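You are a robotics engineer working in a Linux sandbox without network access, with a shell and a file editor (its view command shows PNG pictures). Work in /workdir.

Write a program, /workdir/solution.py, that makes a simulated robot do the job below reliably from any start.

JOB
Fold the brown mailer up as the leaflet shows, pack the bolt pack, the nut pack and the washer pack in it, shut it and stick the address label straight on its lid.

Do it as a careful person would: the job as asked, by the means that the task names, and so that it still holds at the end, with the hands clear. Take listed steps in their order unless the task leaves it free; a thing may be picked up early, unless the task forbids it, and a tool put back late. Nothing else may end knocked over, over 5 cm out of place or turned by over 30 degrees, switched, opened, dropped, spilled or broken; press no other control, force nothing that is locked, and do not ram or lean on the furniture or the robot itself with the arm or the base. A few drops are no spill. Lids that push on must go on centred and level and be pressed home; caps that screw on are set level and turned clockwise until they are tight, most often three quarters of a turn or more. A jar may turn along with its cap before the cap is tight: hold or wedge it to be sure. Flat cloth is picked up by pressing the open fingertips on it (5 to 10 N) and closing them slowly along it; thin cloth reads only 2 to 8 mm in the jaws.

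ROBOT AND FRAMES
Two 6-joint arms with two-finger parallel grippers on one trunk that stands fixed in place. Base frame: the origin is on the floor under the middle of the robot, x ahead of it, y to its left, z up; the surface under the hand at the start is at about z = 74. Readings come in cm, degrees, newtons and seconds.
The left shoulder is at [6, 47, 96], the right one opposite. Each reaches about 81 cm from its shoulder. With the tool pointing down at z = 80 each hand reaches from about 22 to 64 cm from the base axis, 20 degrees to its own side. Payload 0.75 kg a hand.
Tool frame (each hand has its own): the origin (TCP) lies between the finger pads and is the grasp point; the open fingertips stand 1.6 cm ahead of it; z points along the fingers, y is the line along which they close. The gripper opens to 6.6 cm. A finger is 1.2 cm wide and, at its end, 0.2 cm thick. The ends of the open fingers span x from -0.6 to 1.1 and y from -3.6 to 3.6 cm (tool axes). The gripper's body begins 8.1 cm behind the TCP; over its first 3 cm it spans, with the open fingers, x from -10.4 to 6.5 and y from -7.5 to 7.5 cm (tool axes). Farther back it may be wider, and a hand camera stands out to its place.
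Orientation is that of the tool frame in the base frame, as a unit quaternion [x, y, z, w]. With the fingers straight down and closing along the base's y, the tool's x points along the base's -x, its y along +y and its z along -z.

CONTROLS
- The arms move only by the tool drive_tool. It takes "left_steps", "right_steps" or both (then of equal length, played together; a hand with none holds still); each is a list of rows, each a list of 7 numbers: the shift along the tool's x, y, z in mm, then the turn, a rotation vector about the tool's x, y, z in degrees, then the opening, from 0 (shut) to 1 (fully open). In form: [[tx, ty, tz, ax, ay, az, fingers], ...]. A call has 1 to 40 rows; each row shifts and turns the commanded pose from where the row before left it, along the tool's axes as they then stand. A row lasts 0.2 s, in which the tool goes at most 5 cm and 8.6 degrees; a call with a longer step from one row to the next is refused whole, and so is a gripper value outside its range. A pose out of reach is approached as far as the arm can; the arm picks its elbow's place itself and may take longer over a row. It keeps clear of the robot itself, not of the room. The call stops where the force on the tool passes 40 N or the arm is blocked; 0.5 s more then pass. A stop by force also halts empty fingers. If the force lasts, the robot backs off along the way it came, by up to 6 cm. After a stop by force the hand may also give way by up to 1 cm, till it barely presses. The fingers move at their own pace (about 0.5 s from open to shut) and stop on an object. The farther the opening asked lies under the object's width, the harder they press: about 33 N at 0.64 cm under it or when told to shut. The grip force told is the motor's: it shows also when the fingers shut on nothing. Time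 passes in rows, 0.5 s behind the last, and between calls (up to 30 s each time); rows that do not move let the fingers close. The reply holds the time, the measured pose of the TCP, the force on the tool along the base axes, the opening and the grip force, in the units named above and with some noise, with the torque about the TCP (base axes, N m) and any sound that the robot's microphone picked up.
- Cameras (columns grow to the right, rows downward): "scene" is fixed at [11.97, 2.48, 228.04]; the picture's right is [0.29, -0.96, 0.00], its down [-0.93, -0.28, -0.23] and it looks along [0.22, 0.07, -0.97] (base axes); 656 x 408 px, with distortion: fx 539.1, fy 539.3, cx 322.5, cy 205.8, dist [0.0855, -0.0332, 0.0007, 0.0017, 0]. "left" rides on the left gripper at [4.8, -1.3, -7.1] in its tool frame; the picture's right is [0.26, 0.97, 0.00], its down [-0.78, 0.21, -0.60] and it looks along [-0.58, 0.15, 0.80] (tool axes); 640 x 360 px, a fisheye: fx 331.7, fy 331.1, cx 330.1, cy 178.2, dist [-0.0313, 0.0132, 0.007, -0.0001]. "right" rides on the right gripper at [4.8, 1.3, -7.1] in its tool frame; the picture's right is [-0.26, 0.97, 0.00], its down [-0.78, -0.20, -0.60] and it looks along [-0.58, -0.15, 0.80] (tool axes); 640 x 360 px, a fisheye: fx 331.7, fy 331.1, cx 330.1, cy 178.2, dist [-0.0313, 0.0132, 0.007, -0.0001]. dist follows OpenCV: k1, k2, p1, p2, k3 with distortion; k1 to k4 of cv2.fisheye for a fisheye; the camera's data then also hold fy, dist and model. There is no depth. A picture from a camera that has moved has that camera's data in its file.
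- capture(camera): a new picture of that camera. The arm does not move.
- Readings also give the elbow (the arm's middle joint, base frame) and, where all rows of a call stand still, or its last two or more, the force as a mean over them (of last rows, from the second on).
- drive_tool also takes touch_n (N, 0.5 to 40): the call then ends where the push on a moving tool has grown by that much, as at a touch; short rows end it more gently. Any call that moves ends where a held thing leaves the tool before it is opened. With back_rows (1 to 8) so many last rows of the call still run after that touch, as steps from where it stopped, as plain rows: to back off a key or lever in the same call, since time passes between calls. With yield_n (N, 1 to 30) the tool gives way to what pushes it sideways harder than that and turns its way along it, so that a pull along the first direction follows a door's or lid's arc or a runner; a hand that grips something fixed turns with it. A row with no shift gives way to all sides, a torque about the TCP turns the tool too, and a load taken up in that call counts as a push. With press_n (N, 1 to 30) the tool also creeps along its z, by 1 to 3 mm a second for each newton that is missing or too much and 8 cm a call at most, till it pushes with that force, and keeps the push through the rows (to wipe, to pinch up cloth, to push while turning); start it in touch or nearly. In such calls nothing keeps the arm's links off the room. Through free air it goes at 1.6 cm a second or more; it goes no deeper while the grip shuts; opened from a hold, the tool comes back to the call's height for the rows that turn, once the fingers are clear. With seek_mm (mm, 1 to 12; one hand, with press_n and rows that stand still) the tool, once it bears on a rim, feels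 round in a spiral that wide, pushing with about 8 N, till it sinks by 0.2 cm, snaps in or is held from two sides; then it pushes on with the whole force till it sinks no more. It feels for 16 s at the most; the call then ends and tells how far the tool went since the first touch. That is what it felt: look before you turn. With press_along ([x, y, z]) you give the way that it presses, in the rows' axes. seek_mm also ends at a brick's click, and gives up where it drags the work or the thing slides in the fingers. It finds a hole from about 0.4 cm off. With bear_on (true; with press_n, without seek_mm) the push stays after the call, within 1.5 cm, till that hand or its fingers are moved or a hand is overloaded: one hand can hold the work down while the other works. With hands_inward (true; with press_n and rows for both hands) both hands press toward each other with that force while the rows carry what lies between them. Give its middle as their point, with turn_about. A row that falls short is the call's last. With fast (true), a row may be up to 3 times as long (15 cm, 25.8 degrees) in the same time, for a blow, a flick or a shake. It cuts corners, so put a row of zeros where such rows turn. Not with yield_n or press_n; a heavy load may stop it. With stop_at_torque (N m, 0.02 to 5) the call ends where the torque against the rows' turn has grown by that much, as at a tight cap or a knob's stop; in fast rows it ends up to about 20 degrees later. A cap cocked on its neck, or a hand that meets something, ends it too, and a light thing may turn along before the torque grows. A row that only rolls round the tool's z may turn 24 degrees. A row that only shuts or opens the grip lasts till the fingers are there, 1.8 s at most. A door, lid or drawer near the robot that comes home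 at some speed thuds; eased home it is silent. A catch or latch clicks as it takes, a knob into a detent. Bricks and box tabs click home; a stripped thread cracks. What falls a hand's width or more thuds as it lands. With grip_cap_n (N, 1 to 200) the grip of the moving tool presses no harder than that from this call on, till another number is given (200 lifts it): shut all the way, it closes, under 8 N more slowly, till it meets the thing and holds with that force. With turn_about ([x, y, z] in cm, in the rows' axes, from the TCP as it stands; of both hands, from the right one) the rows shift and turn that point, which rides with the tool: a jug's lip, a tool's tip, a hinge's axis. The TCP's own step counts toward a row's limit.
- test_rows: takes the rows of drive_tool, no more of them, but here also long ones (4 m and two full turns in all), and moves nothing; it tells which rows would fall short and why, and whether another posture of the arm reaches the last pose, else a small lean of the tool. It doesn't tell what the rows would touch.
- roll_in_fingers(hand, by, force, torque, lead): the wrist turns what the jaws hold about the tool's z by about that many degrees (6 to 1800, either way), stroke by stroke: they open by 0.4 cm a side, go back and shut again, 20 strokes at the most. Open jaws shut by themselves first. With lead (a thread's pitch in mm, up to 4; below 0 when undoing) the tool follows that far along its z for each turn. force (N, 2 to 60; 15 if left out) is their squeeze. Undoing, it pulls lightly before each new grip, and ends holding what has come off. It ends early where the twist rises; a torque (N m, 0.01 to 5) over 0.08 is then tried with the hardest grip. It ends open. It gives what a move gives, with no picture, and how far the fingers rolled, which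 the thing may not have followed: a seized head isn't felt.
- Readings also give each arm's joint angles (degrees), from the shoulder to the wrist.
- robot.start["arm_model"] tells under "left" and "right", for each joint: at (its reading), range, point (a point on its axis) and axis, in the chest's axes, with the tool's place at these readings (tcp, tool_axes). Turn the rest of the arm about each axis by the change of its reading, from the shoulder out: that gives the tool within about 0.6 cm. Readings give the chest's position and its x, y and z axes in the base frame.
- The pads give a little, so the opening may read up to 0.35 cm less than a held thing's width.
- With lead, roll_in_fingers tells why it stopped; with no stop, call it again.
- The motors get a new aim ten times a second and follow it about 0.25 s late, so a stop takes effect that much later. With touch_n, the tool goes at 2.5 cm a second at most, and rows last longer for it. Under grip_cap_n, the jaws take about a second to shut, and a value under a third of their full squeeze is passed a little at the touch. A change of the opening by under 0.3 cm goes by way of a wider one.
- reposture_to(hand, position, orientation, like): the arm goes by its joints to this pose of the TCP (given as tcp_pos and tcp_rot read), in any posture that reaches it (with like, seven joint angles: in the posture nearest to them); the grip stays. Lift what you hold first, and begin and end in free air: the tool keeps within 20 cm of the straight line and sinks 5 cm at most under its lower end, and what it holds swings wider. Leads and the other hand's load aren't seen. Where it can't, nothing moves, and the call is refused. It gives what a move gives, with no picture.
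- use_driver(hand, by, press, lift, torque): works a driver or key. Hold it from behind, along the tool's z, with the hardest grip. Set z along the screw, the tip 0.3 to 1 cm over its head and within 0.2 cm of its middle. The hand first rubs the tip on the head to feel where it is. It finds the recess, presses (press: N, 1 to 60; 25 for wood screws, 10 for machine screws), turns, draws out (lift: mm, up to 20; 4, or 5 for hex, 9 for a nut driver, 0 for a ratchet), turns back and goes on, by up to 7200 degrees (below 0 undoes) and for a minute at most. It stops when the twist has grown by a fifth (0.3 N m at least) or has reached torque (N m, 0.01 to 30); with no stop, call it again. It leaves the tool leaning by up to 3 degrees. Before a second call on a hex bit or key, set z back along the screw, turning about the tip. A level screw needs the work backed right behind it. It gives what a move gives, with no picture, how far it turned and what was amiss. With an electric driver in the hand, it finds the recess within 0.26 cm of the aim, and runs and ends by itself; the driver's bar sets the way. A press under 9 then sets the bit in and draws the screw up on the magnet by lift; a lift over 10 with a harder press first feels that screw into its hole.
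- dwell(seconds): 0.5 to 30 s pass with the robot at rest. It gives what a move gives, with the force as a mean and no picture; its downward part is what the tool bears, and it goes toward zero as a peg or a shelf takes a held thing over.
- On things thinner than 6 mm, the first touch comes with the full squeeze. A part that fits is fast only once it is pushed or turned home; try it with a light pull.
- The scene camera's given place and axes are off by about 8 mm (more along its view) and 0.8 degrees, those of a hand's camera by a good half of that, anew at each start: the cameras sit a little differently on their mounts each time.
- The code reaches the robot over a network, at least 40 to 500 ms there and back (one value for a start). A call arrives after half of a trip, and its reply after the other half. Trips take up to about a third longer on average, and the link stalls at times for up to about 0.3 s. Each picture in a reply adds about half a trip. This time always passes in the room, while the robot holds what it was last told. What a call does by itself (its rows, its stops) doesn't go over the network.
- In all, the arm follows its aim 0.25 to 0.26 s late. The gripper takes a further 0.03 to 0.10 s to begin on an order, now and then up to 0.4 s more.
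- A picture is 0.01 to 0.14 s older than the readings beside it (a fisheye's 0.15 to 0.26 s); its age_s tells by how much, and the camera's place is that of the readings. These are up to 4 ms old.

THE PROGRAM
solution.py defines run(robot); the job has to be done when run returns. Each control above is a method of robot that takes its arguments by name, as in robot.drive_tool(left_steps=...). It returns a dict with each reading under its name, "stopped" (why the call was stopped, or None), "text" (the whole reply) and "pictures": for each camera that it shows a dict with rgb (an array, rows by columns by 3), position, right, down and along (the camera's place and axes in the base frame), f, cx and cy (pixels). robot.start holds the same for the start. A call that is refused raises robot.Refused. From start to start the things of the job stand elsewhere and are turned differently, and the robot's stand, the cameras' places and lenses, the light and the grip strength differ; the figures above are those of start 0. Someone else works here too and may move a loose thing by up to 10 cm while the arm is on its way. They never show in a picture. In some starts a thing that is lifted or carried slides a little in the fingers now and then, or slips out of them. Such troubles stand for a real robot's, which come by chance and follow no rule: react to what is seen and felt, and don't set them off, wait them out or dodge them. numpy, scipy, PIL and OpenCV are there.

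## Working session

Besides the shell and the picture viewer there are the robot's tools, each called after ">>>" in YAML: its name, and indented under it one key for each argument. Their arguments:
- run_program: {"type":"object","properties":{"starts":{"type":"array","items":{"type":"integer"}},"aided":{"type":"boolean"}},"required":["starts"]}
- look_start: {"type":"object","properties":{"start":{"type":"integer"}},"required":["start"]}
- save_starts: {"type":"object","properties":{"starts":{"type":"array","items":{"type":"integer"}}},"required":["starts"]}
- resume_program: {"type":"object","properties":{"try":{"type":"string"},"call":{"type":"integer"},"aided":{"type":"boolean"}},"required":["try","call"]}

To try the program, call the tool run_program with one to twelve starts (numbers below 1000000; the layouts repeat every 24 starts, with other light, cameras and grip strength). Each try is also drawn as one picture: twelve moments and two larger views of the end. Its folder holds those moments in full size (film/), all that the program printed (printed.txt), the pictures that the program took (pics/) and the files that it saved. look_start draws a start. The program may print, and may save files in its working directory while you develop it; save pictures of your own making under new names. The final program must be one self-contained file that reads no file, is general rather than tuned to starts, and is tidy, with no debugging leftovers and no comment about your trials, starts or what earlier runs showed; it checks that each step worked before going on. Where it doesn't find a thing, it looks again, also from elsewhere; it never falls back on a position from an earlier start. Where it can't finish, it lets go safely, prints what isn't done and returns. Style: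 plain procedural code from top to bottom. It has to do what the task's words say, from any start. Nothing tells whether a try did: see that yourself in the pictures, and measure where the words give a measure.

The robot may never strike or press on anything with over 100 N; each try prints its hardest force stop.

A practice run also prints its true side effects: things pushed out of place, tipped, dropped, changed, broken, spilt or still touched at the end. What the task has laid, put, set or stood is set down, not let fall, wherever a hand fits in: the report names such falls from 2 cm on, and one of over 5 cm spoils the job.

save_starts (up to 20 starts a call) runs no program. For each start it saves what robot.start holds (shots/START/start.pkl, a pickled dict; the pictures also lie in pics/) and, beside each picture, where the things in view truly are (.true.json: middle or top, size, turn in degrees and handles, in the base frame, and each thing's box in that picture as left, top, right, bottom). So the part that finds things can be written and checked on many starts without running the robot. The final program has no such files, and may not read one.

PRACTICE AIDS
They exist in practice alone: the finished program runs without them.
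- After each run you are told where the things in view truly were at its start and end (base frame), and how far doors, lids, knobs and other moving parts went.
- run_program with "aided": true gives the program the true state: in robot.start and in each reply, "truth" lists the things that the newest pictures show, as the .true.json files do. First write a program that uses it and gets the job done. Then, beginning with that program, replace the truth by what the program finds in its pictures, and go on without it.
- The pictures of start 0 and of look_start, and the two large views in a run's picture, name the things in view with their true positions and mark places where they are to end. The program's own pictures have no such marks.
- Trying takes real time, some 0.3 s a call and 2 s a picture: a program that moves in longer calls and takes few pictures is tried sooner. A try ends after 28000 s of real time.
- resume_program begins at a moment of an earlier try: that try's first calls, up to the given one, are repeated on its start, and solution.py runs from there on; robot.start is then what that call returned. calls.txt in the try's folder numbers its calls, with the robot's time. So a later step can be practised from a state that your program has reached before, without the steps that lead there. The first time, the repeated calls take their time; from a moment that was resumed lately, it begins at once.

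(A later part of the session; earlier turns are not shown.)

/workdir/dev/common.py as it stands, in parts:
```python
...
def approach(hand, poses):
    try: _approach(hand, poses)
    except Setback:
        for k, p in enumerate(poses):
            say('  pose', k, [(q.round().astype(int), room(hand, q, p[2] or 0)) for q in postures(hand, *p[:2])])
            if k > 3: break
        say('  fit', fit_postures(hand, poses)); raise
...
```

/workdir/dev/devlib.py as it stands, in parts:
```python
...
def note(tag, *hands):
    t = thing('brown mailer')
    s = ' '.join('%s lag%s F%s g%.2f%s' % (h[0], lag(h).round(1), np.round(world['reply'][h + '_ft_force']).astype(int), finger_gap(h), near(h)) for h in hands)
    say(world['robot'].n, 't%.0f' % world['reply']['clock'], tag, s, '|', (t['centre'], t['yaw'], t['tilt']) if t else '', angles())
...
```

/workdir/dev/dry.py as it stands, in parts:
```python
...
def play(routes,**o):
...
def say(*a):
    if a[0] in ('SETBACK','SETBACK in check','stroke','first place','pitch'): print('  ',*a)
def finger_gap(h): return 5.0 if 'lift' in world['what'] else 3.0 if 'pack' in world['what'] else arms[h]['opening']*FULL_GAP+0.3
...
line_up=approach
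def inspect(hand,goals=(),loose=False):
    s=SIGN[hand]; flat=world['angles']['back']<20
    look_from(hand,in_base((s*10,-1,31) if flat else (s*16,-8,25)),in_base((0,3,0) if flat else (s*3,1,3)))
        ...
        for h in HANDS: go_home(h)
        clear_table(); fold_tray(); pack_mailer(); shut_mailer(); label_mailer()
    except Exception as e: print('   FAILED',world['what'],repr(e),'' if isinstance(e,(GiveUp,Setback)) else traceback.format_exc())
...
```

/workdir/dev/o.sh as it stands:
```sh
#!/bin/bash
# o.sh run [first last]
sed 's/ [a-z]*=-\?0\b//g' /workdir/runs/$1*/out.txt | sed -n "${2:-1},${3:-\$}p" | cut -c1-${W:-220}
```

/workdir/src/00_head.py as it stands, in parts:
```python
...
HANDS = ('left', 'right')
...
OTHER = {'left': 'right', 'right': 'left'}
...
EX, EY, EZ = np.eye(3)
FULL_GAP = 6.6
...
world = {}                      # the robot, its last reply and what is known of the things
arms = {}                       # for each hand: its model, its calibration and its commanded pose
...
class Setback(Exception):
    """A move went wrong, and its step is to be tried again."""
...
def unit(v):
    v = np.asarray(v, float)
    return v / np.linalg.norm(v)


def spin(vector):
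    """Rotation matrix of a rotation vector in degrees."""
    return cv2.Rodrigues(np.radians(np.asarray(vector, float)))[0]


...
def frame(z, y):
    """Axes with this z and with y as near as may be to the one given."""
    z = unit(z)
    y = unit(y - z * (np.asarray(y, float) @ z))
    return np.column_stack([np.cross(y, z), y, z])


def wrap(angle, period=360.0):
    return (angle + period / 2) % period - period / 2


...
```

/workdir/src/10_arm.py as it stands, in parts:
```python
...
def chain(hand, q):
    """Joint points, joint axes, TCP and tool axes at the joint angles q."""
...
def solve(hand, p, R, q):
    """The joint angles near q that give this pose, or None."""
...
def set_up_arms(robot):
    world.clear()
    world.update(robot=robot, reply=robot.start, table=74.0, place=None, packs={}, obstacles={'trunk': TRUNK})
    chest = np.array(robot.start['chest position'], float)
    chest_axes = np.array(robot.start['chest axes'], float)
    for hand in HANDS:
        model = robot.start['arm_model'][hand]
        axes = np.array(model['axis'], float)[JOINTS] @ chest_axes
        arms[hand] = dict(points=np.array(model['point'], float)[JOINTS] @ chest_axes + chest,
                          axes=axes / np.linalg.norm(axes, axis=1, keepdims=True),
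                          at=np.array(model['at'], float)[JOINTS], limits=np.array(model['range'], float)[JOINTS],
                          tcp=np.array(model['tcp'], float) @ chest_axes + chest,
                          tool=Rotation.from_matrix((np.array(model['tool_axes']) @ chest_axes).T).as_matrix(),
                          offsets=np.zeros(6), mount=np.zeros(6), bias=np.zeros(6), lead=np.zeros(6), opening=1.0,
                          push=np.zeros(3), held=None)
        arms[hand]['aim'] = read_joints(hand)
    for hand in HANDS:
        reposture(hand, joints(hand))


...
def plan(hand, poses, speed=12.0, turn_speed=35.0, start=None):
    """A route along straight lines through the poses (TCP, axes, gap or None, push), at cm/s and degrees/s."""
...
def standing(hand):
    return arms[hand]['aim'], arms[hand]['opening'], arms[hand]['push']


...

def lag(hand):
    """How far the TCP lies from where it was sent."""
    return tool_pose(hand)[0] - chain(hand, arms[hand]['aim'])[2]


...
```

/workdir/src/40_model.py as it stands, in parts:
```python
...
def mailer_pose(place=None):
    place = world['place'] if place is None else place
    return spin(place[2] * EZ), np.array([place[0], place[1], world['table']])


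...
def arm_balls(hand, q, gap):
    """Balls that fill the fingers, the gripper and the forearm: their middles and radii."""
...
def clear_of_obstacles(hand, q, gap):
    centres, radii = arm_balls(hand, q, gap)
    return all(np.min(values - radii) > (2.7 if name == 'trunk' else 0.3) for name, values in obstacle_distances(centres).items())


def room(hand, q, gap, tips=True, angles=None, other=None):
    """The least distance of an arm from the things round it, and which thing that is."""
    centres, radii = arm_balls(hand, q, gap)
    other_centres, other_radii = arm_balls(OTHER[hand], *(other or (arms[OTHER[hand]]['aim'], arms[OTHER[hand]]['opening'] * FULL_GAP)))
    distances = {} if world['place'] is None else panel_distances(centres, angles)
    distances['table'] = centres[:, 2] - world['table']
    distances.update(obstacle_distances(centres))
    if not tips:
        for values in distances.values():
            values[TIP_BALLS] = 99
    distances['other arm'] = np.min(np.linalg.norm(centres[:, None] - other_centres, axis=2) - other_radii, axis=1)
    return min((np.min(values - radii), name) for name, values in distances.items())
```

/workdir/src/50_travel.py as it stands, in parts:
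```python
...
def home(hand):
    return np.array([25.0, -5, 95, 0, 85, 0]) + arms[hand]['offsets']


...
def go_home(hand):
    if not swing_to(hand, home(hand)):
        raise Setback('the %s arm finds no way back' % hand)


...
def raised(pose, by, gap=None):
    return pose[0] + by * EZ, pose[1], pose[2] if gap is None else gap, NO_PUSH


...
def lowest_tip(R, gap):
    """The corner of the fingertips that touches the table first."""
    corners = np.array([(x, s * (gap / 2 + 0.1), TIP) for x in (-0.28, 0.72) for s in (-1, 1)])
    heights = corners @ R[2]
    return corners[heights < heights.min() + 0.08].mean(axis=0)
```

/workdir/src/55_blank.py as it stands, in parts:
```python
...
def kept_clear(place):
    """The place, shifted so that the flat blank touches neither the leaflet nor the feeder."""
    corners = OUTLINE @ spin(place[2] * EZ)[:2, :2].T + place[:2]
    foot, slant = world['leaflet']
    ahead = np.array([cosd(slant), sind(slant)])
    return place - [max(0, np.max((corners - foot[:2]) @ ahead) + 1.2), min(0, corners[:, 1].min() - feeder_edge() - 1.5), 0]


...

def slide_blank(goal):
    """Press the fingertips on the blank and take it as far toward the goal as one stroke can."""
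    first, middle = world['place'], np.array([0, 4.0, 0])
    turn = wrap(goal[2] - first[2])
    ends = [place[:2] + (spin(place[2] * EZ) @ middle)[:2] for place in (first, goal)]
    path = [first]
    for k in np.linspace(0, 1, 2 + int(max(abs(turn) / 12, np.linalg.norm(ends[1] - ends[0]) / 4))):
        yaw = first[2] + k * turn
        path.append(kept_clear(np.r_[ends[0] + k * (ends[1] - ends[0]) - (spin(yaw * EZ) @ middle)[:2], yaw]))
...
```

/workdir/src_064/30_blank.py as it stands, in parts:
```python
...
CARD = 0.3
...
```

>>> run_program:
  starts: [0,3,5,6,9,16]
  aided: true

```text
start 0: the program ran to its end; ended at 286 s after 170 calls; force stops 0; side effects: none; picture: runs/065_start0/film.png
truly, at the start (base frame, cm): brown mailer middle [46.0, -15.7, 74.1], turned -14.0 degrees; bolt pack middle [59.5, 15.0, 75.0], turned 42.0 degrees; brown mailer inside top [46.1, -15.3, 74.3], turned -14.0 degrees; nut pack middle [60.0, 27.5, 74.9], turned -42.0 degrees; washer pack middle [43.8, 25.1, 74.9], turned 103.0 degrees; address label middle [52.4, -40.9, 81.5], turned -59.0 degrees; yellow refill tube middle [44.8, 69.7, 77.0], turned -62.0 degrees; blue refill tube middle [51.3, 76.3, 77.0], turned -76.0 degrees; blue refill tube middle [51.3, 70.0, 77.0], turned -74.0 degrees; red refill tube middle [44.5, 63.5, 77.0], turned -108.0 degrees; blue refill tube middle [51.3, 63.1, 77.0], turned -58.0 degrees; red refill tube middle [58.2, 70.1, 77.0], turned -50.0 degrees; yellow refill tube middle [44.5, 56.7, 77.0], turned -76.0 degrees; brown mailer left front ear middle [34.0, -20.3, 74.1], turned to -0.0 degrees (shut 90.0, open 0.0); yellow refill tube middle [58.4, 63.4, 77.0], turned -66.0 degrees; brown mailer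 front wall middle [44.1, -23.0, 74.1], turned to 0.0 degrees (shut 90.0, open 0.0)
truly, at the end (base frame, cm): brown mailer middle [43.2, 0.6, 74.2], turned -57.0 degrees; bolt pack middle [38.2, 43.3, 75.0], turned 26.0 degrees; brown mailer inside top [43.6, 0.9, 74.3], turned -57.0 degrees; nut pack middle [47.0, 41.8, 74.9], turned -154.0 degrees; washer pack middle [57.2, 41.8, 74.9], turned 25.0 degrees; address label middle [52.4, -40.9, 81.5], turned -59.0 degrees; brown mailer left outer wall middle [37.1, 9.9, 74.2], turned to 0.0 degrees (shut 90.0, open 0.0); brown mailer left back ear middle [43.7, 13.5, 74.2], turned to 0.5 degrees (shut 90.0, open 0.0); brown mailer left wall top middle [35.6, 12.3, 74.2], turned to -0.0 degrees (shut 90.0, open 0.0); brown mailer back wall middle [49.6, 4.8, 74.2], turned to 0.0 degrees (shut 90.0, open 0.0); brown mailer left inner wall middle [34.0, 14.6, 74.2], turned to 0.0 degrees (shut 90.0, open 0.0); brown mailer left front ear middle [31.2, 5.2, 74.2], turned to 0.5 degrees (shut 90.0, open 0.0); brown mailer front wall middle [36.9, -3.6, 74.2], turned to 0.1 degrees (shut 90.0, open 0.0); brown mailer left lid wing middle [50.9, 16.7, 74.2], turned to 0.4 degrees (shut 90.0, open 0.0); brown mailer lid middle [55.9, 9.0, 74.2], turned to 0.0 degrees (shut 90.0, open 0.0); brown mailer right back ear middle [55.2, -4.0, 74.2], turned to 0.1 degrees (shut 90.0, open 0.0)
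truly, parts that move: brown mailer left front ear turns from 90 (shut) to 0 (open) degrees: -0 at the start, -0 to 0.5 on the way, 0.5 at the end; brown mailer front wall turns from 90 (shut) to 0 (open) degrees: 0 at the start, 0 to 0.4 on the way, 0.1 at the end; brown mailer left outer wall turns from 90 (shut) to 0 (open) degrees: -0 at the start, -0 to 0.3 on the way, 0 at the end; brown mailer left wall top turns from 90 (shut) to 0 (open) degrees: -0 at the start, -0 to -0 on the way, -0 at the end; brown mailer left inner wall turns from 90 (shut) to 0 (open) degrees: -0 at the start, -0 to -0 on the way, 0 at the end; brown mailer left back ear turns from 90 (shut) to 0 (open) degrees: 0 at the start, 0 to 0.5 on the way, 0.5 at the end; brown mailer back wall turns from 90 (shut) to 0 (open) degrees: -0 at the start, -0 to 0.1 on the way, 0 at the end; brown mailer right front ear turns from 90 (shut) to 0 (open) degrees: -0 at the start, -0 to 1.1 on the way, 1.1 at the end

start 3: the program ran to its end; ended at 191 s after 145 calls; force stops 0; side effects: none; picture: runs/065_start3/film.png
truly, at the start (base frame, cm): brown mailer middle [29.3, 0.1, 74.1], turned -87.0 degrees; bolt pack middle [53.0, 31.9, 75.0], turned 34.0 degrees; brown mailer inside top [29.7, 0.1, 74.3], turned -87.0 degrees; nut pack middle [49.2, 16.6, 74.9], turned -153.0 degrees; washer pack middle [38.8, 14.2, 74.9], turned 138.0 degrees; address label middle [30.1, -35.2, 81.5], turned -116.0 degrees; brown mailer right back ear middle [37.3, -10.0, 74.1], turned to 0.0 degrees (shut 90.0, open 0.0); brown mailer right outer wall middle [29.8, -11.0, 74.1], turned to -0.0 degrees (shut 90.0, open 0.0); brown mailer right wall top middle [30.0, -13.9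, 74.1], turned to -0.0 degrees (shut 90.0, open 0.0); brown mailer right inner wall middle [30.1, -16.6, 74.1], turned to 0.0 degrees (shut 90.0, open 0.0); brown mailer back wall middle [36.9, 0.4, 74.1], turned to -0.0 degrees (shut 90.0, open 0.0); brown mailer right front ear middle [22.3, -10.8, 74.1], turned to -0.0 degrees (shut 90.0, open 0.0); brown mailer right lid wing middle [45.0, -8.4, 74.1], turned to 0.0 degrees (shut 90.0, open 0.0); brown mailer left inner wall middle [28.4, 16.7, 74.1], turned to 0.0 degrees (shut 90.0, open 0.0); brown mailer left back ear middle [36.3, 10.9, 74.1], turned to 0.0 degrees (shut 90.0, open 0.0); brown mailer left wall top middle [28.6, 14.0, 74.1], turned to -0.0 degrees (shut 90.0, open 0.0)
truly, at the end (base frame, cm): brown mailer middle [33.3, -2.3, 74.1], turned -83.0 degrees; bolt pack middle [52.7, 38.7, 75.0], turned 40.0 degrees; brown mailer inside top [33.7, -2.3, 74.3], turned -83.0 degrees; nut pack middle [36.2, 42.7, 74.9], turned -156.0 degrees; washer pack middle [51.6, 49.1, 74.9], turned 25.0 degrees; address label middle [30.1, -35.2, 81.5], turned -116.0 degrees; brown mailer left outer wall middle [32.0, 8.7, 74.2], turned to 0.1 degrees (shut 90.0, open 0.0); brown mailer left wall top middle [31.6, 11.5, 74.2], turned to -0.0 degrees (shut 90.0, open 0.0); brown mailer left front ear middle [24.6, 7.1, 74.2], turned to 0.0 degrees (shut 90.0, open 0.0); brown mailer left back ear middle [39.5, 9.0, 74.2], turned to 0.0 degrees (shut 90.0, open 0.0); brown mailer left inner wall middle [31.3, 14.2, 74.2], turned to -0.0 degrees (shut 90.0, open 0.0); brown mailer front wall middle [25.8, -3.3, 74.2], turned to 0.2 degrees (shut 90.0, open 0.0); brown mailer back wall middle [41.0, -1.4, 74.2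], turned to 0.0 degrees (shut 90.0, open 0.0); brown mailer left lid wing middle [47.3, 8.7, 74.2], turned to 0.0 degrees (shut 90.0, open 0.0); brown mailer lid middle [48.4, -0.5, 74.2], turned to -0.0 degrees (shut 90.0, open 0.0); brown mailer right outer wall middle [34.7, -13.3, 74.2], turned to 0.3 degrees (shut 90.0, open 0.0)
truly, parts that move: brown mailer right back ear turns from 90 (shut) to 0 (open) degrees: 0 at the start, 0 to 0 on the way, 0 at the end; brown mailer right outer wall turns from 90 (shut) to 0 (open) degrees: -0 at the start, -0 to 0.3 on the way, 0.3 at the end; brown mailer right wall top turns from 90 (shut) to 0 (open) degrees: -0 at the start, -0 to -0 on the way, -0 at the end; brown mailer right inner wall turns from 90 (shut) to 0 (open) degrees: 0 at the start, 0 to 0 on the way, 0 at the end; brown mailer back wall turns from 90 (shut) to 0 (open) degrees: -0 at the start, -0 to -0 on the way, 0 at the end; brown mailer right front ear turns from 90 (shut) to 0 (open) degrees: -0 at the start, -0 to 0.2 on the way, 0.2 at the end; brown mailer right lid wing turns from 90 (shut) to 0 (open) degrees: 0 at the start, 0 to 0 on the way, 0 at the end; brown mailer left inner wall turns from 90 (shut) to 0 (open) degrees: 0 at the start, 0 to 0 on the way, -0 at the end
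lay the bolt pack aside: the bolt pack is not in the fingers

start 5: the program ran to its end; ended at 237 s after 156 calls; force stops 0; side effects: none; picture: runs/065_start5/film.png
truly, at the start (base frame, cm): brown mailer middle [44.5, -6.4, 74.1], turned 84.0 degrees; bolt pack middle [34.4, 15.1, 75.0], turned -94.0 degrees; brown mailer inside top [44.1, -6.3, 74.3], turned 84.0 degrees; nut pack middle [53.5, 22.5, 74.9], turned -57.0 degrees; washer pack middle [41.8, 34.0, 74.9], turned 128.0 degrees; address label middle [40.7, -33.3, 81.5], turned -109.0 degrees; brown mailer back wall middle [36.8, -5.6, 74.1], turned to -0.0 degrees (shut 90.0, open 0.0); brown mailer lid middle [29.4, -4.8, 74.1], turned to -0.0 degrees (shut 90.0, open 0.0); brown mailer left lid wing middle [28.3, -14.0, 74.1], turned to 0.0 degrees (shut 90.0, open 0.0); brown mailer left back ear middle [35.9, -16.0, 74.1], turned to 0.0 degrees (shut 90.0, open 0.0); brown mailer tuck flap middle [22.3, -4.1, 74.1], turned to -0.0 degrees (shut 90.0, open 0.0); brown mailer left outer wall middle [43.3, -17.4, 74.1], turned to -0.0 degrees (shut 90.0, open 0.0); brown mailer right lid wing middle [30.2, 4.4, 74.1], turned to 0.0 degrees (shut 90.0, open 0.0); brown mailer right back ear middle [38.0, 4.8, 74.1], turned to 0.0 degrees (shut 90.0, open 0.0); brown mailer left wall top middle [43.0, -20.2, 74.1], turned to -0.0 degrees (shut 90.0, open 0.0); brown mailer right inner wall middle [46.2, 10.2, 74.1], turned to 0.0 degrees (shut 90.0, open 0.0)
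truly, at the end (base frame, cm): brown mailer middle [40.7, 1.8, 74.2], turned -44.0 degrees; bolt pack middle [37.2, 42.2, 75.0], turned -156.0 degrees; brown mailer inside top [40.9, 2.1, 74.3], turned -44.0 degrees; nut pack middle [56.5, 41.2, 74.9], turned -156.0 degrees; washer pack middle [46.4, 41.4, 74.9], turned 23.0 degrees; address label middle [40.7, -33.3, 81.5], turned -109.0 degrees; brown mailer right front ear middle [42.9, -10.8, 74.2], turned to 0.3 degrees (shut 90.0, open 0.0); brown mailer front wall middle [35.3, -3.6, 74.1], turned to 0.0 degrees (shut 90.0, open 0.0); brown mailer right outer wall middle [48.6, -5.9, 74.2], turned to 0.0 degrees (shut 90.0, open 0.0); brown mailer right wall top middle [50.6, -7.9, 74.2], turned to 0.1 degrees (shut 90.0, open 0.0); brown mailer right inner wall middle [52.6, -9.8, 74.2], turned to 0.1 degrees (shut 90.0, open 0.0); brown mailer right back ear middle [53.4, -0.1, 74.2], turned to 0.2 degrees (shut 90.0, open 0.0); brown mailer back wall middle [46.0, 7.3, 74.2], turned to -0.0 degrees (shut 90.0, open 0.0); brown mailer left front ear middle [27.9, 3.7, 74.2], turned to 0.4 degrees (shut 90.0, open 0.0); brown mailer left outer wall middle [32.7, 9.6, 74.2], turned to 0.0 degrees (shut 90.0, open 0.0); brown mailer left wall top middle [30.7, 11.6, 74.2], turned to 0.4 degrees (shut 90.0, open 0.0)
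truly, parts that move: brown mailer back wall turns from 90 (shut) to 0 (open) degrees: -0 at the start, -0.1 to 0.1 on the way, -0 at the end; brown mailer lid turns from 90 (shut) to 0 (open) degrees: -0 at the start, -0.1 to 0.1 on the way, -0 at the end; brown mailer left lid wing turns from 90 (shut) to 0 (open) degrees: 0 at the start, 0 to 0.6 on the way, 0.6 at the end; brown mailer left back ear turns from 90 (shut) to 0 (open) degrees: 0 at the start, 0 to 0.7 on the way, 0.7 at the end; brown mailer tuck flap turns from 90 (shut) to 0 (open) degrees: -0 at the start, -0 to 0.5 on the way, 0.4 at the end; brown mailer left outer wall turns from 90 (shut) to 0 (open) degrees: -0 at the start, -0.1 to 0.1 on the way, 0 at the end; brown mailer right lid wing turns from 90 (shut) to 0 (open) degrees: 0 at the start, 0 to 0.3 on the way, 0.3 at the end; brown mailer right back ear turns from 90 (shut) to 0 (open) degrees: 0 at the start, 0 to 0.2 on the way, 0.2 at the end
lay the nut pack aside: the nut pack is not in the fingers

start 6: the program ran to its end; ended at 240 s after 160 calls; force stops 0; side effects: none; picture: runs/065_start6/film.png
truly, at the start (base frame, cm): brown mailer middle [40.5, -0.7, 74.1], turned 156.0 degrees; bolt pack middle [45.3, 17.8, 75.0], turned -157.0 degrees; brown mailer inside top [40.3, -1.1, 74.3], turned 156.0 degrees; nut pack middle [48.2, 33.0, 74.9], turned 88.0 degrees; washer pack middle [24.5, 18.6, 74.9], turned -90.0 degrees; address label middle [37.8, -34.1, 81.5], turned -122.0 degrees; brown mailer right front ear middle [34.1, 10.4, 74.1], turned to -0.0 degrees (shut 90.0, open 0.0); brown mailer right wall top middle [27.8, 5.0, 74.1], turned to -0.0 degrees (shut 90.0, open 0.0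); brown mailer right inner wall middle [25.3, 6.1, 74.1], turned to 0.0 degrees (shut 90.0, open 0.0); brown mailer right outer wall middle [30.4, 3.8, 74.1], turned to -0.0 degrees (shut 90.0, open 0.0); brown mailer right lid wing middle [25.8, -10.8, 74.1], turned to 0.0 degrees (shut 90.0, open 0.0); brown mailer right back ear middle [27.9, -3.3, 74.1], turned to 0.0 degrees (shut 90.0, open 0.0); brown mailer lid middle [34.3, -14.6, 74.1], turned to -0.0 degrees (shut 90.0, open 0.0); brown mailer front wall middle [43.6, 6.2, 74.1], turned to 0.0 degrees (shut 90.0, open 0.0); brown mailer back wall middle [37.4, -7.7, 74.1], turned to -0.0 degrees (shut 90.0, open 0.0); brown mailer tuck flap middle [31.3, -21.0, 74.1], turned to -0.0 degrees (shut 90.0, open 0.0)
truly, at the end (base frame, cm): brown mailer middle [33.3, -2.6, 74.2], turned -167.0 degrees; bolt pack middle [37.0, 43.2, 75.0], turned -155.0 degrees; brown mailer inside top [33.4, -3.0, 74.3], turned -167.0 degrees; nut pack middle [45.9, 42.2, 74.9], turned 25.0 degrees; washer pack middle [55.7, 42.1, 74.9], turned -156.0 degrees; address label middle [37.8, -34.1, 81.5], turned -122.0 degrees; brown mailer front wall middle [31.5, 4.8, 74.2], turned to 0.3 degrees (shut 90.0, open 0.0); brown mailer right front ear middle [21.4, 2.2, 74.2], turned to 0.0 degrees (shut 90.0, open 0.0); brown mailer left front ear middle [41.7, 7.1, 74.2], turned to 0.0 degrees (shut 90.0, open 0.0); brown mailer right outer wall middle [22.5, -5.2, 74.2], turned to 0.0 degrees (shut 90.0, open 0.0); brown mailer left outer wall middle [44.1, 0.0, 74.2], turned to 0.2 degrees (shut 90.0, open 0.0); brown mailer right wall top middle [19.8, -5.9, 74.2], turned to -0.0 degrees (shut 90.0, open 0.0); brown mailer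 back wall middle [35.1, -10.1, 74.2], turned to 0.0 degrees (shut 90.0, open 0.0); brown mailer left wall top middle [46.9, 0.6, 74.2], turned to -0.0 degrees (shut 90.0, open 0.0); brown mailer right inner wall middle [17.1, -6.5, 74.1], turned to -0.0 degrees (shut 90.0, open 0.0); brown mailer right back ear middle [24.9, -12.4, 74.2], turned to 0.3 degrees (shut 90.0, open 0.0)
truly, parts that move: brown mailer right front ear turns from 90 (shut) to 0 (open) degrees: -0 at the start, -0 to -0 on the way, 0 at the end; brown mailer right wall top turns from 90 (shut) to 0 (open) degrees: -0 at the start, -0 to -0 on the way, -0 at the end; brown mailer right inner wall turns from 90 (shut) to 0 (open) degrees: 0 at the start, 0 to 0 on the way, -0 at the end; brown mailer right outer wall turns from 90 (shut) to 0 (open) degrees: -0 at the start, -0 to 0.2 on the way, 0 at the end; brown mailer right lid wing turns from 90 (shut) to 0 (open) degrees: 0 at the start, 0 to 0 on the way, 0 at the end; brown mailer right back ear turns from 90 (shut) to 0 (open) degrees: 0 at the start, 0 to 0.3 on the way, 0.3 at the end; brown mailer lid turns from 90 (shut) to 0 (open) degrees: -0 at the start, -0 to -0 on the way, -0 at the end; brown mailer front wall turns from 90 (shut) to 0 (open) degrees: 0 at the start, 0 to 0.3 on the way, 0.3 at the end

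start 9: the program ran to its end; ended at 189 s after 151 calls; force stops 0; side effects: none; picture: runs/065_start9/film.png
truly, at the start (base frame, cm): brown mailer middle [35.3, -9.4, 74.1], turned -79.0 degrees; bolt pack middle [49.6, 14.9, 75.0], turned 52.0 degrees; brown mailer inside top [35.7, -9.3, 74.3], turned -79.0 degrees; nut pack middle [39.8, 17.0, 74.9], turned -108.0 degrees; washer pack middle [52.6, 25.6, 74.9], turned -7.0 degrees; address label middle [45.0, -28.2, 81.5], turned -118.0 degrees; brown mailer front wall middle [27.8, -10.8, 74.1], turned to 0.0 degrees (shut 90.0, open 0.0); brown mailer right outer wall middle [37.3, -20.3, 74.1], turned to -0.0 degrees (shut 90.0, open 0.0); brown mailer right front ear middle [29.8, -21.1, 74.1], turned to -0.0 degrees (shut 90.0, open 0.0); brown mailer back wall middle [42.9, -8.0, 74.1], turned to -0.0 degrees (shut 90.0, open 0.0); brown mailer right wall top middle [37.9, -23.1, 74.1], turned to -0.0 degrees (shut 90.0, open 0.0); brown mailer right back ear middle [44.6, -18.3, 74.1], turned to 0.0 degrees (shut 90.0, open 0.0); brown mailer right inner wall middle [38.4, -25.8, 74.1], turned to 0.0 degrees (shut 90.0, open 0.0); brown mailer left outer wall middle [33.3, 1.5, 74.1], turned to -0.0 degrees (shut 90.0, open 0.0); brown mailer left front ear middle [26.0, -0.5, 74.1], turned to -0.0 degrees (shut 90.0, open 0.0); brown mailer left back ear middle [40.8, 2.3, 74.1], turned to 0.0 degrees (shut 90.0, open 0.0)
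truly, at the end (base frame, cm): brown mailer middle [37.2, -0.6, 74.2], turned -77.0 degrees; bolt pack middle [37.3, 43.3, 75.0], turned 26.0 degrees; brown mailer inside top [37.5, -0.5, 74.3], turned -77.0 degrees; nut pack middle [56.5, 42.5, 74.9], turned -154.0 degrees; washer pack middle [46.4, 42.4, 74.9], turned 26.0 degrees; address label middle [45.0, -28.2, 81.5], turned -118.0 degrees; brown mailer left outer wall middle [34.7, 10.2, 74.2], turned to 0.6 degrees (shut 90.0, open 0.0); brown mailer left wall top middle [34.0, 13.0, 74.2], turned to -0.0 degrees (shut 90.0, open 0.0); brown mailer left front ear middle [27.5, 7.9, 74.2], turned to 0.3 degrees (shut 90.0, open 0.0); brown mailer left back ear middle [42.1, 11.2, 74.2], turned to 0.1 degrees (shut 90.0, open 0.0); brown mailer front wall middle [29.7, -2.3, 74.2], turned to 0.2 degrees (shut 90.0, open 0.0); brown mailer left inner wall middle [33.4, 15.6, 74.2], turned to -0.0 degrees (shut 90.0, open 0.0); brown mailer back wall middle [44.6, 1.1, 74.2], turned to 0.0 degrees (shut 90.0, open 0.0); brown mailer left lid wing middle [50.0, 11.8, 74.2], turned to 0.0 degrees (shut 90.0, open 0.0); brown mailer lid middle [51.9, 2.8, 74.2], turned to 0.0 degrees (shut 90.0, open 0.0); brown mailer right outer wall middle [39.6, -11.4, 74.2], turned to 0.0 degrees (shut 90.0, open 0.0)
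truly, parts that move: brown mailer front wall turns from 90 (shut) to 0 (open) degrees: 0 at the start, 0 to 0.2 on the way, 0.2 at the end; brown mailer right outer wall turns from 90 (shut) to 0 (open) degrees: -0 at the start, -0 to 0.1 on the way, 0 at the end; brown mailer right front ear turns from 90 (shut) to 0 (open) degrees: -0 at the start, -0 to -0 on the way, 0 at the end; brown mailer back wall turns from 90 (shut) to 0 (open) degrees: -0 at the start, -0 to -0 on the way, 0 at the end; brown mailer right wall top turns from 90 (shut) to 0 (open) degrees: -0 at the start, -0 to -0 on the way, -0 at the end; brown mailer right back ear turns from 90 (shut) to 0 (open) degrees: 0 at the start, 0 to 0 on the way, 0 at the end; brown mailer right inner wall turns from 90 (shut) to 0 (open) degrees: 0 at the start, 0 to 0 on the way, -0 at the end; brown mailer left outer wall turns from 90 (shut) to 0 (open) degrees: -0 at the start, -0 to 0.8 on the way, 0.6 at the end

start 16: the program ran to its end; ended at 195 s after 145 calls; force stops 0; side effects: none; picture: runs/065_start16/film.png
truly, at the start (base frame, cm): brown mailer middle [37.9, -5.6, 74.1], turned -114.0 degrees; bolt pack middle [33.3, 39.1, 75.0], turned -14.0 degrees; brown mailer inside top [38.2, -5.8, 74.3], turned -114.0 degrees; nut pack middle [24.6, 8.7, 74.9], turned 101.0 degrees; washer pack middle [55.6, 19.3, 74.9], turned -156.0 degrees; address label middle [34.9, -39.3, 81.5], turned -69.0 degrees; brown mailer left inner wall middle [44.8, 9.6, 74.1], turned to 0.0 degrees (shut 90.0, open 0.0); brown mailer left front ear middle [35.4, 7.0, 74.1], turned to -0.0 degrees (shut 90.0, open 0.0); brown mailer left wall top middle [43.6, 7.1, 74.1],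 turned to -0.0 degrees (shut 90.0, open 0.0); brown mailer left outer wall middle [42.5, 4.5, 74.1], turned to -0.0 degrees (shut 90.0, open 0.0); brown mailer left back ear middle [49.0, 0.8, 74.1], turned to 0.0 degrees (shut 90.0, open 0.0); brown mailer front wall middle [30.9, -2.4, 74.1], turned to 0.0 degrees (shut 90.0, open 0.0); brown mailer right front ear middle [26.7, -12.0, 74.1], turned to -0.0 degrees (shut 90.0, open 0.0); brown mailer right outer wall middle [33.3, -15.7, 74.1], turned to -0.0 degrees (shut 90.0, open 0.0); brown mailer right wall top middle [32.1, -18.3, 74.1], turned to -0.0 degrees (shut 90.0, open 0.0); brown mailer right inner wall middle [31.0, -20.8, 74.1], turned to 0.0 degrees (shut 90.0, open 0.0)
truly, at the end (base frame, cm): brown mailer middle [38.0, -1.2, 74.1], turned -110.0 degrees; bolt pack middle [33.3, 39.1, 75.0], turned -14.0 degrees; brown mailer inside top [38.4, -1.4, 74.3], turned -110.0 degrees; nut pack middle [55.9, 41.6, 74.9], turned 25.0 degrees; washer pack middle [46.1, 41.8, 74.9], turned -155.0 degrees; address label middle [34.9, -39.3, 81.5], turned -69.0 degrees; brown mailer left front ear middle [34.5, 11.2, 74.2], turned to 0.1 degrees (shut 90.0, open 0.0); brown mailer left outer wall middle [41.8, 9.2, 74.2], turned to 0.0 degrees (shut 90.0, open 0.0); brown mailer front wall middle [30.8, 1.4, 74.2], turned to 0.2 degrees (shut 90.0, open 0.0); brown mailer left wall top middle [42.7, 11.9, 74.2], turned to -0.0 degrees (shut 90.0, open 0.0); brown mailer left inner wall middle [43.7, 14.5, 74.2], turned to -0.0 degrees (shut 90.0, open 0.0); brown mailer left back ear middle [48.6, 6.0, 74.2], turned to 0.1 degrees (shut 90.0, open 0.0); brown mailer back wall middle [45.2, -3.8, 74.2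], turned to 0.0 degrees (shut 90.0, open 0.0); brown mailer right front ear middle [27.4, -8.5, 74.2], turned to 0.0 degrees (shut 90.0, open 0.0); brown mailer right outer wall middle [34.2, -11.7, 74.2], turned to 0.1 degrees (shut 90.0, open 0.0); label feeder middle [39.1, -37.7, 77.7], turned -69.0 degrees
truly, parts that move: brown mailer left inner wall turns from 90 (shut) to 0 (open) degrees: 0 at the start, 0 to 0 on the way, -0 at the end; brown mailer left front ear turns from 90 (shut) to 0 (open) degrees: -0 at the start, -0 to 0.1 on the way, 0.1 at the end; brown mailer left wall top turns from 90 (shut) to 0 (open) degrees: -0 at the start, -0 to -0 on the way, -0 at the end; brown mailer left outer wall turns from 90 (shut) to 0 (open) degrees: -0 at the start, -0 to 0.5 on the way, 0 at the end; brown mailer left back ear turns from 90 (shut) to 0 (open) degrees: 0 at the start, 0 to 0.1 on the way, 0.1 at the end; brown mailer front wall turns from 90 (shut) to 0 (open) degrees: 0 at the start, 0 to 0.2 on the way, 0.2 at the end; brown mailer right front ear turns from 90 (shut) to 0 (open) degrees: -0 at the start, -0 to -0 on the way, 0 at the end; brown mailer right outer wall turns from 90 (shut) to 0 (open) degrees: -0 at the start, -0 to 0.2 on the way, 0.1 at the end
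```

```bash
cd /workdir; cat dev/l.sh; cut -c1-190 runs/065_start0/out.txt | sed 's/| .*//' | head -70; for s in 3 5 9 16; do echo == $s; grep -a 'stroke\|slid\|seen\|shares\|frame\|>>' runs/065_start$s/out.txt | cut -c1-110 | head -14; done
```

```text
#!/bin/bash
/workdir/dev/o.sh "$@" | sed -E 's/ (.fe|.be|.ow|.wt|.iw)=-?[0-9]*//g; s/ +/ /g; s/np.float64\((-?[0-9]+\.[0-9])[0-9]*\)/\1/g; s/array//g' | grep -v '^ *\^\|^ *~\|^ *File\|^ *try:\|^ *if r.get\|^ *return play\|^ *world..reply' | cut -c1-200
blank [ 44.  -14.5 348. ] 1007.9476928710938 [ 45.99 -15.68 -14.25]
shares [1.   1.   1.   0.   1.   1.   0.86 0.79 0.99 0.88] ['l', 'l', 'l', 'l', 'l', 'r', 'r', 'r', 'r', 'r'] [array([-0.04,  0.18, -0.48, -0.76,  3.52,  0.9 ]), array([-0.86, -0.08,  0.3 , 
frame [-0.71 -0.06 -0.46]
leaflet (array([76.82, -5.53, 73.99]), np.float64(-3.0))
33 t46 DONE find the things  
CHECK find_the_things call 33 t 46.1
38 t55 gripped l lag[-0.2  0.  -0.2] F[11 -3  3] g4.29 
41 t62 over l lag[-0.1  0.  -0. ] F[ 2  0 -6] g4.29 
42 t64 down l lag[-0. -0.  0.] F[1 1 3] g4.29 
44 t68 DONE lay the nut pack aside  
CHECK lay_the_nut_pack_aside call 44 t 67.6
49 t77 gripped l lag[-0.   0.   0.1] F[0 0 6] g3.12 
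52 t83 over l lag[-0.   0.1 -0. ] F[-9  1  2] g3.12 
53 t84 down l lag[ 0.1 -0.   0.2] F[0 1 6] g3.12 
55 t88 DONE lay the washer pack aside  
CHECK lay_the_washer_pack_aside call 55 t 88.1
NOT DONE lay the bolt pack aside
NOT DONE lay the bolt pack aside
NOT DONE lay the bolt pack aside
80 t138 gripped l lag[ 0.2 -0.2  0.2] F[ 2 -1  2] g3.72 
83 t145 over l lag[-0. -0. -0.] F[ 6 -3 -7] g3.72 
84 t147 down l lag[-0.   0.2  0. ] F[-6 -1 13] g3.72 
86 t150 DONE lay the bolt pack aside  
CHECK lay_the_bolt_pack_aside call 86 t 150.4
first place [ 41.5   0.3 -90. ]
stroke right 9 9
92 t164 slid r lag[ 1.4 -1.6 -0.3] F[ -7 -16  16] g3.00 
   seen [ 43.63  -2.1  -35.46] {}
NOT DONE slide the blank to its place
stroke right 7 7
104 t183 slid r lag[ 1.1 -1.3 -0.3] F[ -7 -15  16] g3.00 
   seen [ 43.59  -1.62 -36.52] {}
NOT DONE slide the blank to its place
stroke right 7 7
116 t202 slid r lag[ 1.  -1.1 -0.3] F[ 4  0 16] g3.00 
   seen [ 43.57  -1.28 -37.45] {}
NOT DONE slide the blank to its place
stroke right 7 7
128 t221 slid r lag[ 1.  -1.  -0.3] F[ -8 -14  15] g3.00 
   seen [ 43.53  -0.96 -38.45] {}
NOT DONE slide the blank to its place
stroke right 7 7
140 t240 slid r lag[ 0.9 -1.  -0.3] F[ -8 -15  15] g3.00 
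   seen [ 43.39  -0.6  -38.75] {}
NOT DONE slide the blank to its place
stroke right 7 7
152 t259 slid r lag[ 1.3 -1.2 -0.3] F[ -3 -14  18] g3.00 
   seen [ 42.29   3.14 -55.17] {}
NOT DONE slide the blank to its place
stroke left 5 5
164 t278 slid l lag[ 1.2  1.3 -0.2] F[-7 14 17] g2.96 
   seen [ 42.49   0.57 -57.31] {}
NOT DONE slide the blank to its place
FAILED GiveUp('slide the blank to its place') 
END cpu 18
== 3
shares [1.   0.94 0.83 0.99 0.95 1.   1.   0.95 0.91 0.  ] ['l', 'l', 'l', 'l', 'l', 'r', 'r', 'r', 'r', 'r'] 
frame [1.09 0.39 0.09]
stroke left 4 4
67 t99 slid l lag[-1.6 -0.4 -0.2] F[-10  12  17] g2.93 | ([32.7, -2.4, 74.1], -83.0, 0) fw=0 bw=0 lfe=0 lbe=0 
   seen [ 34.11  -2.01 -82.93] {}
NOT DONE slide the blank to its place
stroke left 4 4
79 t114 slid l lag[-1.2 -0.4 -0.2] F[-9 11 16] g2.96 | ([33.0, -2.4, 74.1], -83.0, 0) fw=0 bw=0 lfe=0 lbe=0 lo
   seen [ 34.21  -1.99 -82.85] {}
NOT DONE slide the blank to its place
stroke left 4 4
91 t128 slid l lag[-1.1 -0.4 -0.2] F[-8 10 16] g2.94 | ([33.1, -2.4, 74.1], -83.0, 0) fw=0 bw=0 lfe=0 lbe=0 lo
   seen [ 34.33  -1.93 -82.86] {}
NOT DONE slide the blank to its place
== 5
shares [0.74 0.95 0.96 0.99 0.75 0.49 1.   0.   1.   0.88] ['l', 'l', 'l', 'l', 'l', 'r', 'r', 'r', 'r', 'r'] 
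frame [-0.12  1.31  1.48]
stroke right 16 16
78 t117 slid r lag[ 1.3 -1.3 -0.1] F[ -6 -13  16] g2.97 | ([44.3, -4.4, 74.1], 81.0, 0) fw=0 bw=0 l=-0 lbe=0 l
   seen [44.07 -2.93 82.31] {}
NOT DONE slide the blank to its place
stroke right 16 16
90 t136 slid r lag[ 1.  -1.2 -0.1] F[ -7 -13  18] g2.94 | ([44.3, -3.2, 74.1], 78.0, 0) fw=0 bw=0 l=-0 lbe=0 l
   seen [44.11 -1.69 79.53] {}
NOT DONE slide the blank to its place
stroke right 16 16
102 t156 slid r lag[ 0.9 -0.9 -0.1] F[ -7 -13  17] g2.95 | ([44.3, -2.7, 74.1], 75.0, 0) fw=0 bw=0 l=-0 lfe=0 
   seen [44.18 -1.03 76.49] {}
NOT DONE slide the blank to its place
== 9
shares [1.   1.   0.72 0.81 0.   0.94 0.9  0.99 0.   0.  ] ['l', 'l', 'l', 'l', 'l', 'r', 'r', 'r', 'r', 'r'] 
frame [-0.62 -0.62 -1.11]
stroke right 5 5
73 t105 slid r lag[ 0.1 -0.5 -0.3] F[ -8 -11  17] g2.93 | ([37.2, -0.9, 74.1], -77.0, 0) fw=0 bw=0 lfe=0 lbe=0
   seen [ 36.64  -1.46 -78.07] {}
NOT DONE slide the blank to its place
stroke left 3 3
85 t121 slid l lag[-0.2 -0.2 -0.2] F[  6 -10   6] g3.01 | ([37.3, -0.8, 74.1], -77.0, 0) fw=0 bw=0 lfe=0 lbe=0
   seen [ 36.58  -1.28 -78.19] {}
NOT DONE slide the blank to its place
stroke left 3 3
97 t134 slid l lag[-0.2  0.1 -0.2] F[-4  5 16] g2.97 | ([37.2, -0.7, 74.1], -77.0, 0) fw=0 bw=0 l=-0 lfe=0 lbe
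   seen [ 36.58  -1.28 -78.19] {}
NOT DONE slide the blank to its place
== 16
shares [0.81 0.95 1.   0.29 1.   1.   0.97 0.95 0.89 1.  ] ['l', 'l', 'l', 'l', 'l', 'r', 'r', 'r', 'r', 'r'] 
frame [ 0.15 -0.09 -0.  ]
stroke right 6 6
67 t102 slid r lag[ 1.1 -1.2 -0. ] F[ -6 -14  19] g3.02 | ([38.7, -2.6, 74.1], -110.0, 0) fw=0 bw=0 lfe=0 lbe=
   seen [  38.68   -2.43 -109.97] {}
NOT DONE slide the blank to its place
stroke left 5 5
79 t120 slid l lag[ 0.  -0.1 -0.1] F[  8 -14   7] g2.99 | ([38.3, -2.1, 74.1], -110.0, 0) fw=0 bw=0 lfe=0 lbe=
   seen [  38.33   -2.03 -109.9 ] {}
NOT DONE slide the blank to its place
stroke left 5 5
91 t134 slid l lag[-0.3 -0.3 -0.1] F[  7 -12   7] g2.99 | ([38.2, -1.9, 74.1], -110.0, 0) fw=0 bw=0 lfe=0 lbe=
   seen [  38.23   -1.79 -109.78] {}
NOT DONE slide the blank to its place
```

```bash
cd /workdir; python3 - <<'E'
p='src/55_blank.py'; s=open(p).read()
a=s.index('def slide_blank')
s=s[:a]+'''HANDHOLDS = [((-16.6, 0), (16.6, 0)), ((0, -7.4), (0, 22.2)), ((-10.4, -7.6), (9.4, 16)), ((10.4, -7.6), (-9.4, 16)), ((0, -2), (0, 21.5))]


def sliding_way(goal):
    """Places through which the blank turns about its middle and moves to the goal."""
    first, middle = world['place'], np.array([0, 4.0, 0])
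    turn = wrap(goal[2] - first[2])
    ends = [place[:2] + (spin(place[2] * EZ) @ middle)[:2] for place in (first, goal)]
    way = [first]
    for k in np.linspace(0, 1, 3 + int(max(abs(turn) / 10, np.linalg.norm(ends[1] - ends[0]) / 3)))[1:]:
        yaw = first[2] + k * turn
        way.append(kept_clear(np.r_[ends[0] + min(1, k * max(1, abs(turn) / 50)) * (ends[1] - ends[0]) - (spin(yaw * EZ) @ middle)[:2], yaw]))
    return way


def stroke(hand, spot, way):
    """Poses and postures in which the shut fingertips press on a spot of the blank and follow it, as far as they can."""
    tips = [mailer_pose(place)[1] + mailer_pose(place)[0] @ (*spot, CARD) for place in way]
    out = unit((tips[0] - arms[hand]['points'][0]) * [1, 1, 0])
    best = []
    for z in (0.25 * out - EZ, 0.6 * out - EZ, -0.2 * EX - EZ):
        R, steps = frame(z, np.cross(EZ, out)), []
        for tip, last in zip(tips, tips[:1] + tips):
            p = tip - R @ lowest_tip(R, 0.0)
            q = solve(hand, p, R, steps[-1][1] if steps else home(hand))
            if q is None or q[2] < 32 or not clear_of_obstacles(hand, q, 0.0):
                break
            steps.append(((p, R, 0.0, 6 * (tip - last) / (np.linalg.norm(tip - last) + 0.2) - 8 * EZ), q))
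        best = max(best, steps, key=len)
    return best


def slide_blank(goal):
    """Press both hands on the blank and take it as far toward the goal as one stroke can."""
    way, best = sliding_way(goal), []
    for pair in HANDHOLDS + [pair[::-1] for pair in HANDHOLDS]:
        steps = []
        for (left, left_q), (right, right_q) in zip(*(stroke(hand, spot, way) for hand, spot in zip(HANDS, pair))):
            if left[0][1] < right[0][1] + 6 or room('left', left_q, 0.0, False, other=(right_q, 0.0)) < (3, '') and False:
                break
            steps.append(dict(left=left, right=right))
        best = max(best, steps, key=len)
    if len(best) < 2:
        raise Setback('the hands cannot slide the blank')
    say('stroke', len(best), len(way), best[0]['left'][0], best[0]['right'][0])
    for hand in HANDS:
        if room(hand, arms[hand]['aim'], FULL_GAP)[0] < 12 or hand == 'right':
            go_home(hand)
    approach('left', [raised(best[0]['left'], 4), best[0]['left']])
    line_up('right', [raised(best[0]['right'], 4), best[0]['right']])
    together([{hand: raised(best[0][hand], height) for hand in HANDS} for height in (0.7,)] + best[:1], 5)
    note('on', *HANDS)
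    together(best[1:] + best[-1:], 8)
    note('slid', *HANDS)
    world['place'] = way[len(best) - 1]
    together([{hand: raised(best[-1][hand], height) for hand in HANDS} for height in (0.6, 6)], 7)
    go_home('right')
    inspect('left', loose=True)
'''
s=s.replace(" or room('left', left_q, 0.0, False, other=(right_q, 0.0)) < (3, '') and False"," or arms_apart(left_q, right_q) < 3")
s=s.replace('''    for hand in HANDS:
        if room(hand, arms[hand]['aim'], FULL_GAP)[0] < 12 or hand == 'right':
            go_home(hand)
''','')
s=s.replace("together([{hand: raised(best[0][hand], height) for hand in HANDS} for height in (0.7,)] + best[:1], 5)","together([{hand: raised(best[0][hand], 0.7) for hand in HANDS}, best[0]], 5)")
open(p,'w').write(s)
p='src/40_model.py'; s=open(p).read()
s=s.replace('''def room(hand, q, gap, tips=True, angles=None, other=None):''','''def arms_apart(left, right):
    (a, a_radii), (b, b_radii) = arm_balls('left', left, 0.0), arm_balls('right', right, 0.0)
    return np.min(np.linalg.norm(a[:, None] - b, axis=2) - a_radii[:, None] - b_radii)


def room(hand, q, gap, tips=True, angles=None):''')
s=s.replace("*(other or (arms[OTHER[hand]]['aim'], arms[OTHER[hand]]['opening'] * FULL_GAP)))","arms[OTHER[hand]]['aim'], arms[OTHER[hand]]['opening'] * FULL_GAP)")
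open(p,'w').write(s)
p='src/10_arm.py'; s=open(p).read()
s=s.replace('''def lag(hand):''','''def together(steps, speed):
    """Move both hands in step; each step holds a pose for either hand."""
    routes = {hand: [standing(hand)] for hand in HANDS}
    for step in steps:
        ways = {hand: np.linalg.norm(step[hand][0] - chain(hand, routes[hand][-1][0])[2]) + 1e-3 for hand in HANDS}
        seconds = max(0.4, *(way / speed for way in ways.values()))
        parts = {hand: plan(hand, [step[hand]], ways[hand] / seconds, start=routes[hand][-1]) for hand in HANDS}
        for hand, part in parts.items():
            routes[hand] += part + part[-1:] * (max(map(len, parts.values())) - len(part))
    play({hand: route[1:] for hand, route in routes.items()})


def lag(hand):''')
open(p,'w').write(s)
E
sed -i "s/if a\[0\] in ('SETBACK'/if a[0] in ('NOT DONE','SETBACK'/" dev/dry.py
sed -i "s/clear_table(); fold_tray();/clear_table()\n        if '-c' in sys.argv: continue\n        fold_tray();/" dev/dry.py
(python3 dev/dry.py -c 0 1 2 3 4 5 6 7 8 9 10 11 > /tmp/d1.txt 2>&1 & python3 dev/dry.py -c 12 13 14 15 16 17 18 19 20 21 22 23 > /tmp/d2.txt 2>&1; wait); cat /tmp/d1.txt /tmp/d2.txt | cut -c1-150 | grep  '^  \|^START' | grep -v 'first place\|NOT DONE\|drag'| uniq
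```

```text
START 0 leaflet 73 feeder -30 [ 46.  -15.7 -14. ] views [5, 5]
   stroke 10 10 [ 30.   -11.95  76.12] [ 62.36 -19.59  76.12]
START 1 leaflet 67 feeder -25 [ 28.   -7.3 -96. ] views [5, 5]
   stroke 8 8 [29.89  8.97 76.12] [ 26.42 -24.02  76.  ]
START 2 leaflet 62 feeder -36 [ 33.3 -13.9 -73. ] views [5, 5]
   stroke 7 7 [28.57  1.72 76.12] [ 38.41 -29.64  76.12]
START 3 leaflet 58 feeder -29 [ 29.3   0.1 -87. ] views [5, 5]
   stroke 5 5 [28.6 16.9 76. ] [ 30.35 -16.25  76.12]
START 4 leaflet 73 feeder -30 [  43.3   -5.8 -162. ] views [5, 5]
   stroke 10 10 [51.05  4.45 76.12] [ 39.54 -23.76  76.12]
START 5 leaflet 69 feeder -27 [44.5 -6.4 84. ] views [5, 5]
   stroke 13 20 [29.45  4.85 76.13] [ 50.76 -17.68  76.13]
   stroke 9 9 [28.83  3.7  76.12] [ 58.36 -10.69  76.13]
START 6 leaflet 60 feeder -28 [ 40.5  -0.7 156. ] views [5, 5]
   stroke 12 17 [52.91  2.19 76.13] [ 25.6  -11.74  75.99]
   stroke 7 7 [38.19 17.16 76.01] [ 29.64 -14.87  76.12]
START 7 leaflet 69 feeder -31 [ 35.1  -9.9 -71. ] views [5, 5]
   stroke 6 6 [29.84  5.55 76.12] [ 40.75 -25.44  76.12]
START 8 leaflet 74 feeder -33 [ 42.7 -12.   65. ] views [5, 5]
   stroke 11 18 [32.04  3.5  76.13] [ 44.97 -24.76  76.13]
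   stroke 9 9 [28.97  3.78 76.12] [ 58.42 -10.76  76.13]
START 9 leaflet 62 feeder -22 [ 35.3  -9.4 -79. ] views [5, 5]
   stroke 5 5 [32.29  6.66 76.12] [ 38.71 -25.54  76.12]
START 10 leaflet 67 feeder -28 [39.  -6.7 52. ] views [5, 5]
   stroke 11 17 [32.03 10.77 76.13] [ 38.39 -19.74  76.13]
   SETBACK slide the blank to its place the left hand cannot reach [36.  12.  76.1]
   stroke 11 17 [32.03 10.77 76.13] [ 38.39 -19.74  76.13]
   SETBACK slide the blank to its place the left hand cannot reach [36.  12.  76.1]
   stroke 11 17 [32.03 10.77 76.13] [ 38.39 -19.74  76.13]
   SETBACK slide the blank to its place the left hand cannot reach [36.  12.  76.1]
   stroke 11 17 [32.03 10.77 76.13] [ 38.39 -19.74  76.13]
   SETBACK slide the blank to its place the left hand cannot reach [36.  12.  76.1]
   stroke 11 17 [32.03 10.77 76.13] [ 38.39 -19.74  76.13]
   SETBACK slide the blank to its place the left hand cannot reach [36.  12.  76.1]
   stroke 11 17 [32.03 10.77 76.13] [ 38.39 -19.74  76.13]
   SETBACK slide the blank to its place the left hand cannot reach [36.  12.  76.1]
   stroke 11 17 [32.03 10.77 76.13] [ 38.39 -19.74  76.13]
   SETBACK slide the blank to its place the left hand cannot reach [36.  12.  76.1]
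   FAILED slide the blank to its place GiveUp('slide the blank to its place') 
   time 135 cpu 9
START 11 leaflet 57 feeder -29 [ 30.1   2.2 -82. ] views [5, 5]
   stroke 5 5 [27.95 18.86 76.  ] [ 32.59 -14.02  76.12]
START 12 leaflet 64 feeder -27 [37.8 -6.3 61. ] views [5, 5]
   stroke 10 16 [28.51  9.43 76.12] [ 39.53 -19.26  76.01]
   stroke 8 8 [24.55  2.17 75.97] [55.53 -9.28 76.12]
START 13 leaflet 61 feeder -28 [ 37.6  -4.2 -65. ] views [5, 5]
   stroke 4 4 [30.75 10.61 76.12] [ 44.85 -19.08  76.12]
START 14 leaflet 64 feeder -26 [  35.4    0.9 -169. ] views [5, 5]
   stroke 11 11 [44.37 10.15 76.12] [ 29.07 -16.8   76.13]
START 15 leaflet 71 feeder -36 [ 33.2  -2.7 -84. ] views [5, 5]
   stroke 5 5 [31.64 13.58 76.12] [ 35.14 -19.01  76.12]
START 16 leaflet 65 feeder -30 [  37.9   -5.6 -114. ] views [5, 5]
   stroke 6 6 [44.86  9.37 76.12] [ 31.35 -20.56  76.12]
START 17 leaflet 62 feeder -26 [ 29.2  -4.2 -71. ] views [5, 5]
   stroke 5 5 [24.   11.74 75.99] [ 34.81 -19.7   76.12]
START 18 leaflet 62 feeder -33 [  33.3  -13.6 -122. ] views [5, 5]
   stroke 8 8 [42.27  0.25 76.12] [ 24.64 -27.88  76.01]
START 19 leaflet 67 feeder -34 [46.9 -7.7 54. ] views [5, 5]
   stroke 14 17 [28.82  5.57 76.13] [ 53.12 -11.88  76.12]
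   stroke 5 5 [34.1  13.05 76.12] [ 49.22 -16.14  76.12]
START 20 leaflet 74 feeder -23 [ 40.9  -0.7 -88. ] views [5, 5]
   stroke 3 3 [40.53 15.7  76.12] [ 41.7  -17.11  76.12]
START 21 leaflet 66 feeder -23 [32.9 -9.3 13. ] views [5, 5]
   stroke 8 12 [28.06 12.09 76.12] [ 34.76 -16.3   76.12]
   stroke 6 6 [29.99 10.   76.12] [ 51.69 -14.79  76.12]
START 22 leaflet 67 feeder -25 [35.4 -6.4 75. ] views [5, 5]
   stroke 6 19 [39.52  9.83 76.13] [ 31.31 -22.23  76.12]
   stroke 14 14 [28.48  4.93 76.12] [57.19 -5.24 76.13]
START 23 leaflet 67 feeder -28 [52.3 -4.5 98. ] views [5, 5]
   stroke 12 20 [58.17  7.01 76.13] [ 37.58 -16.21  76.13]
   stroke 10 10 [58.43  9.95 76.13] [27.66 -1.55 76.12]
```

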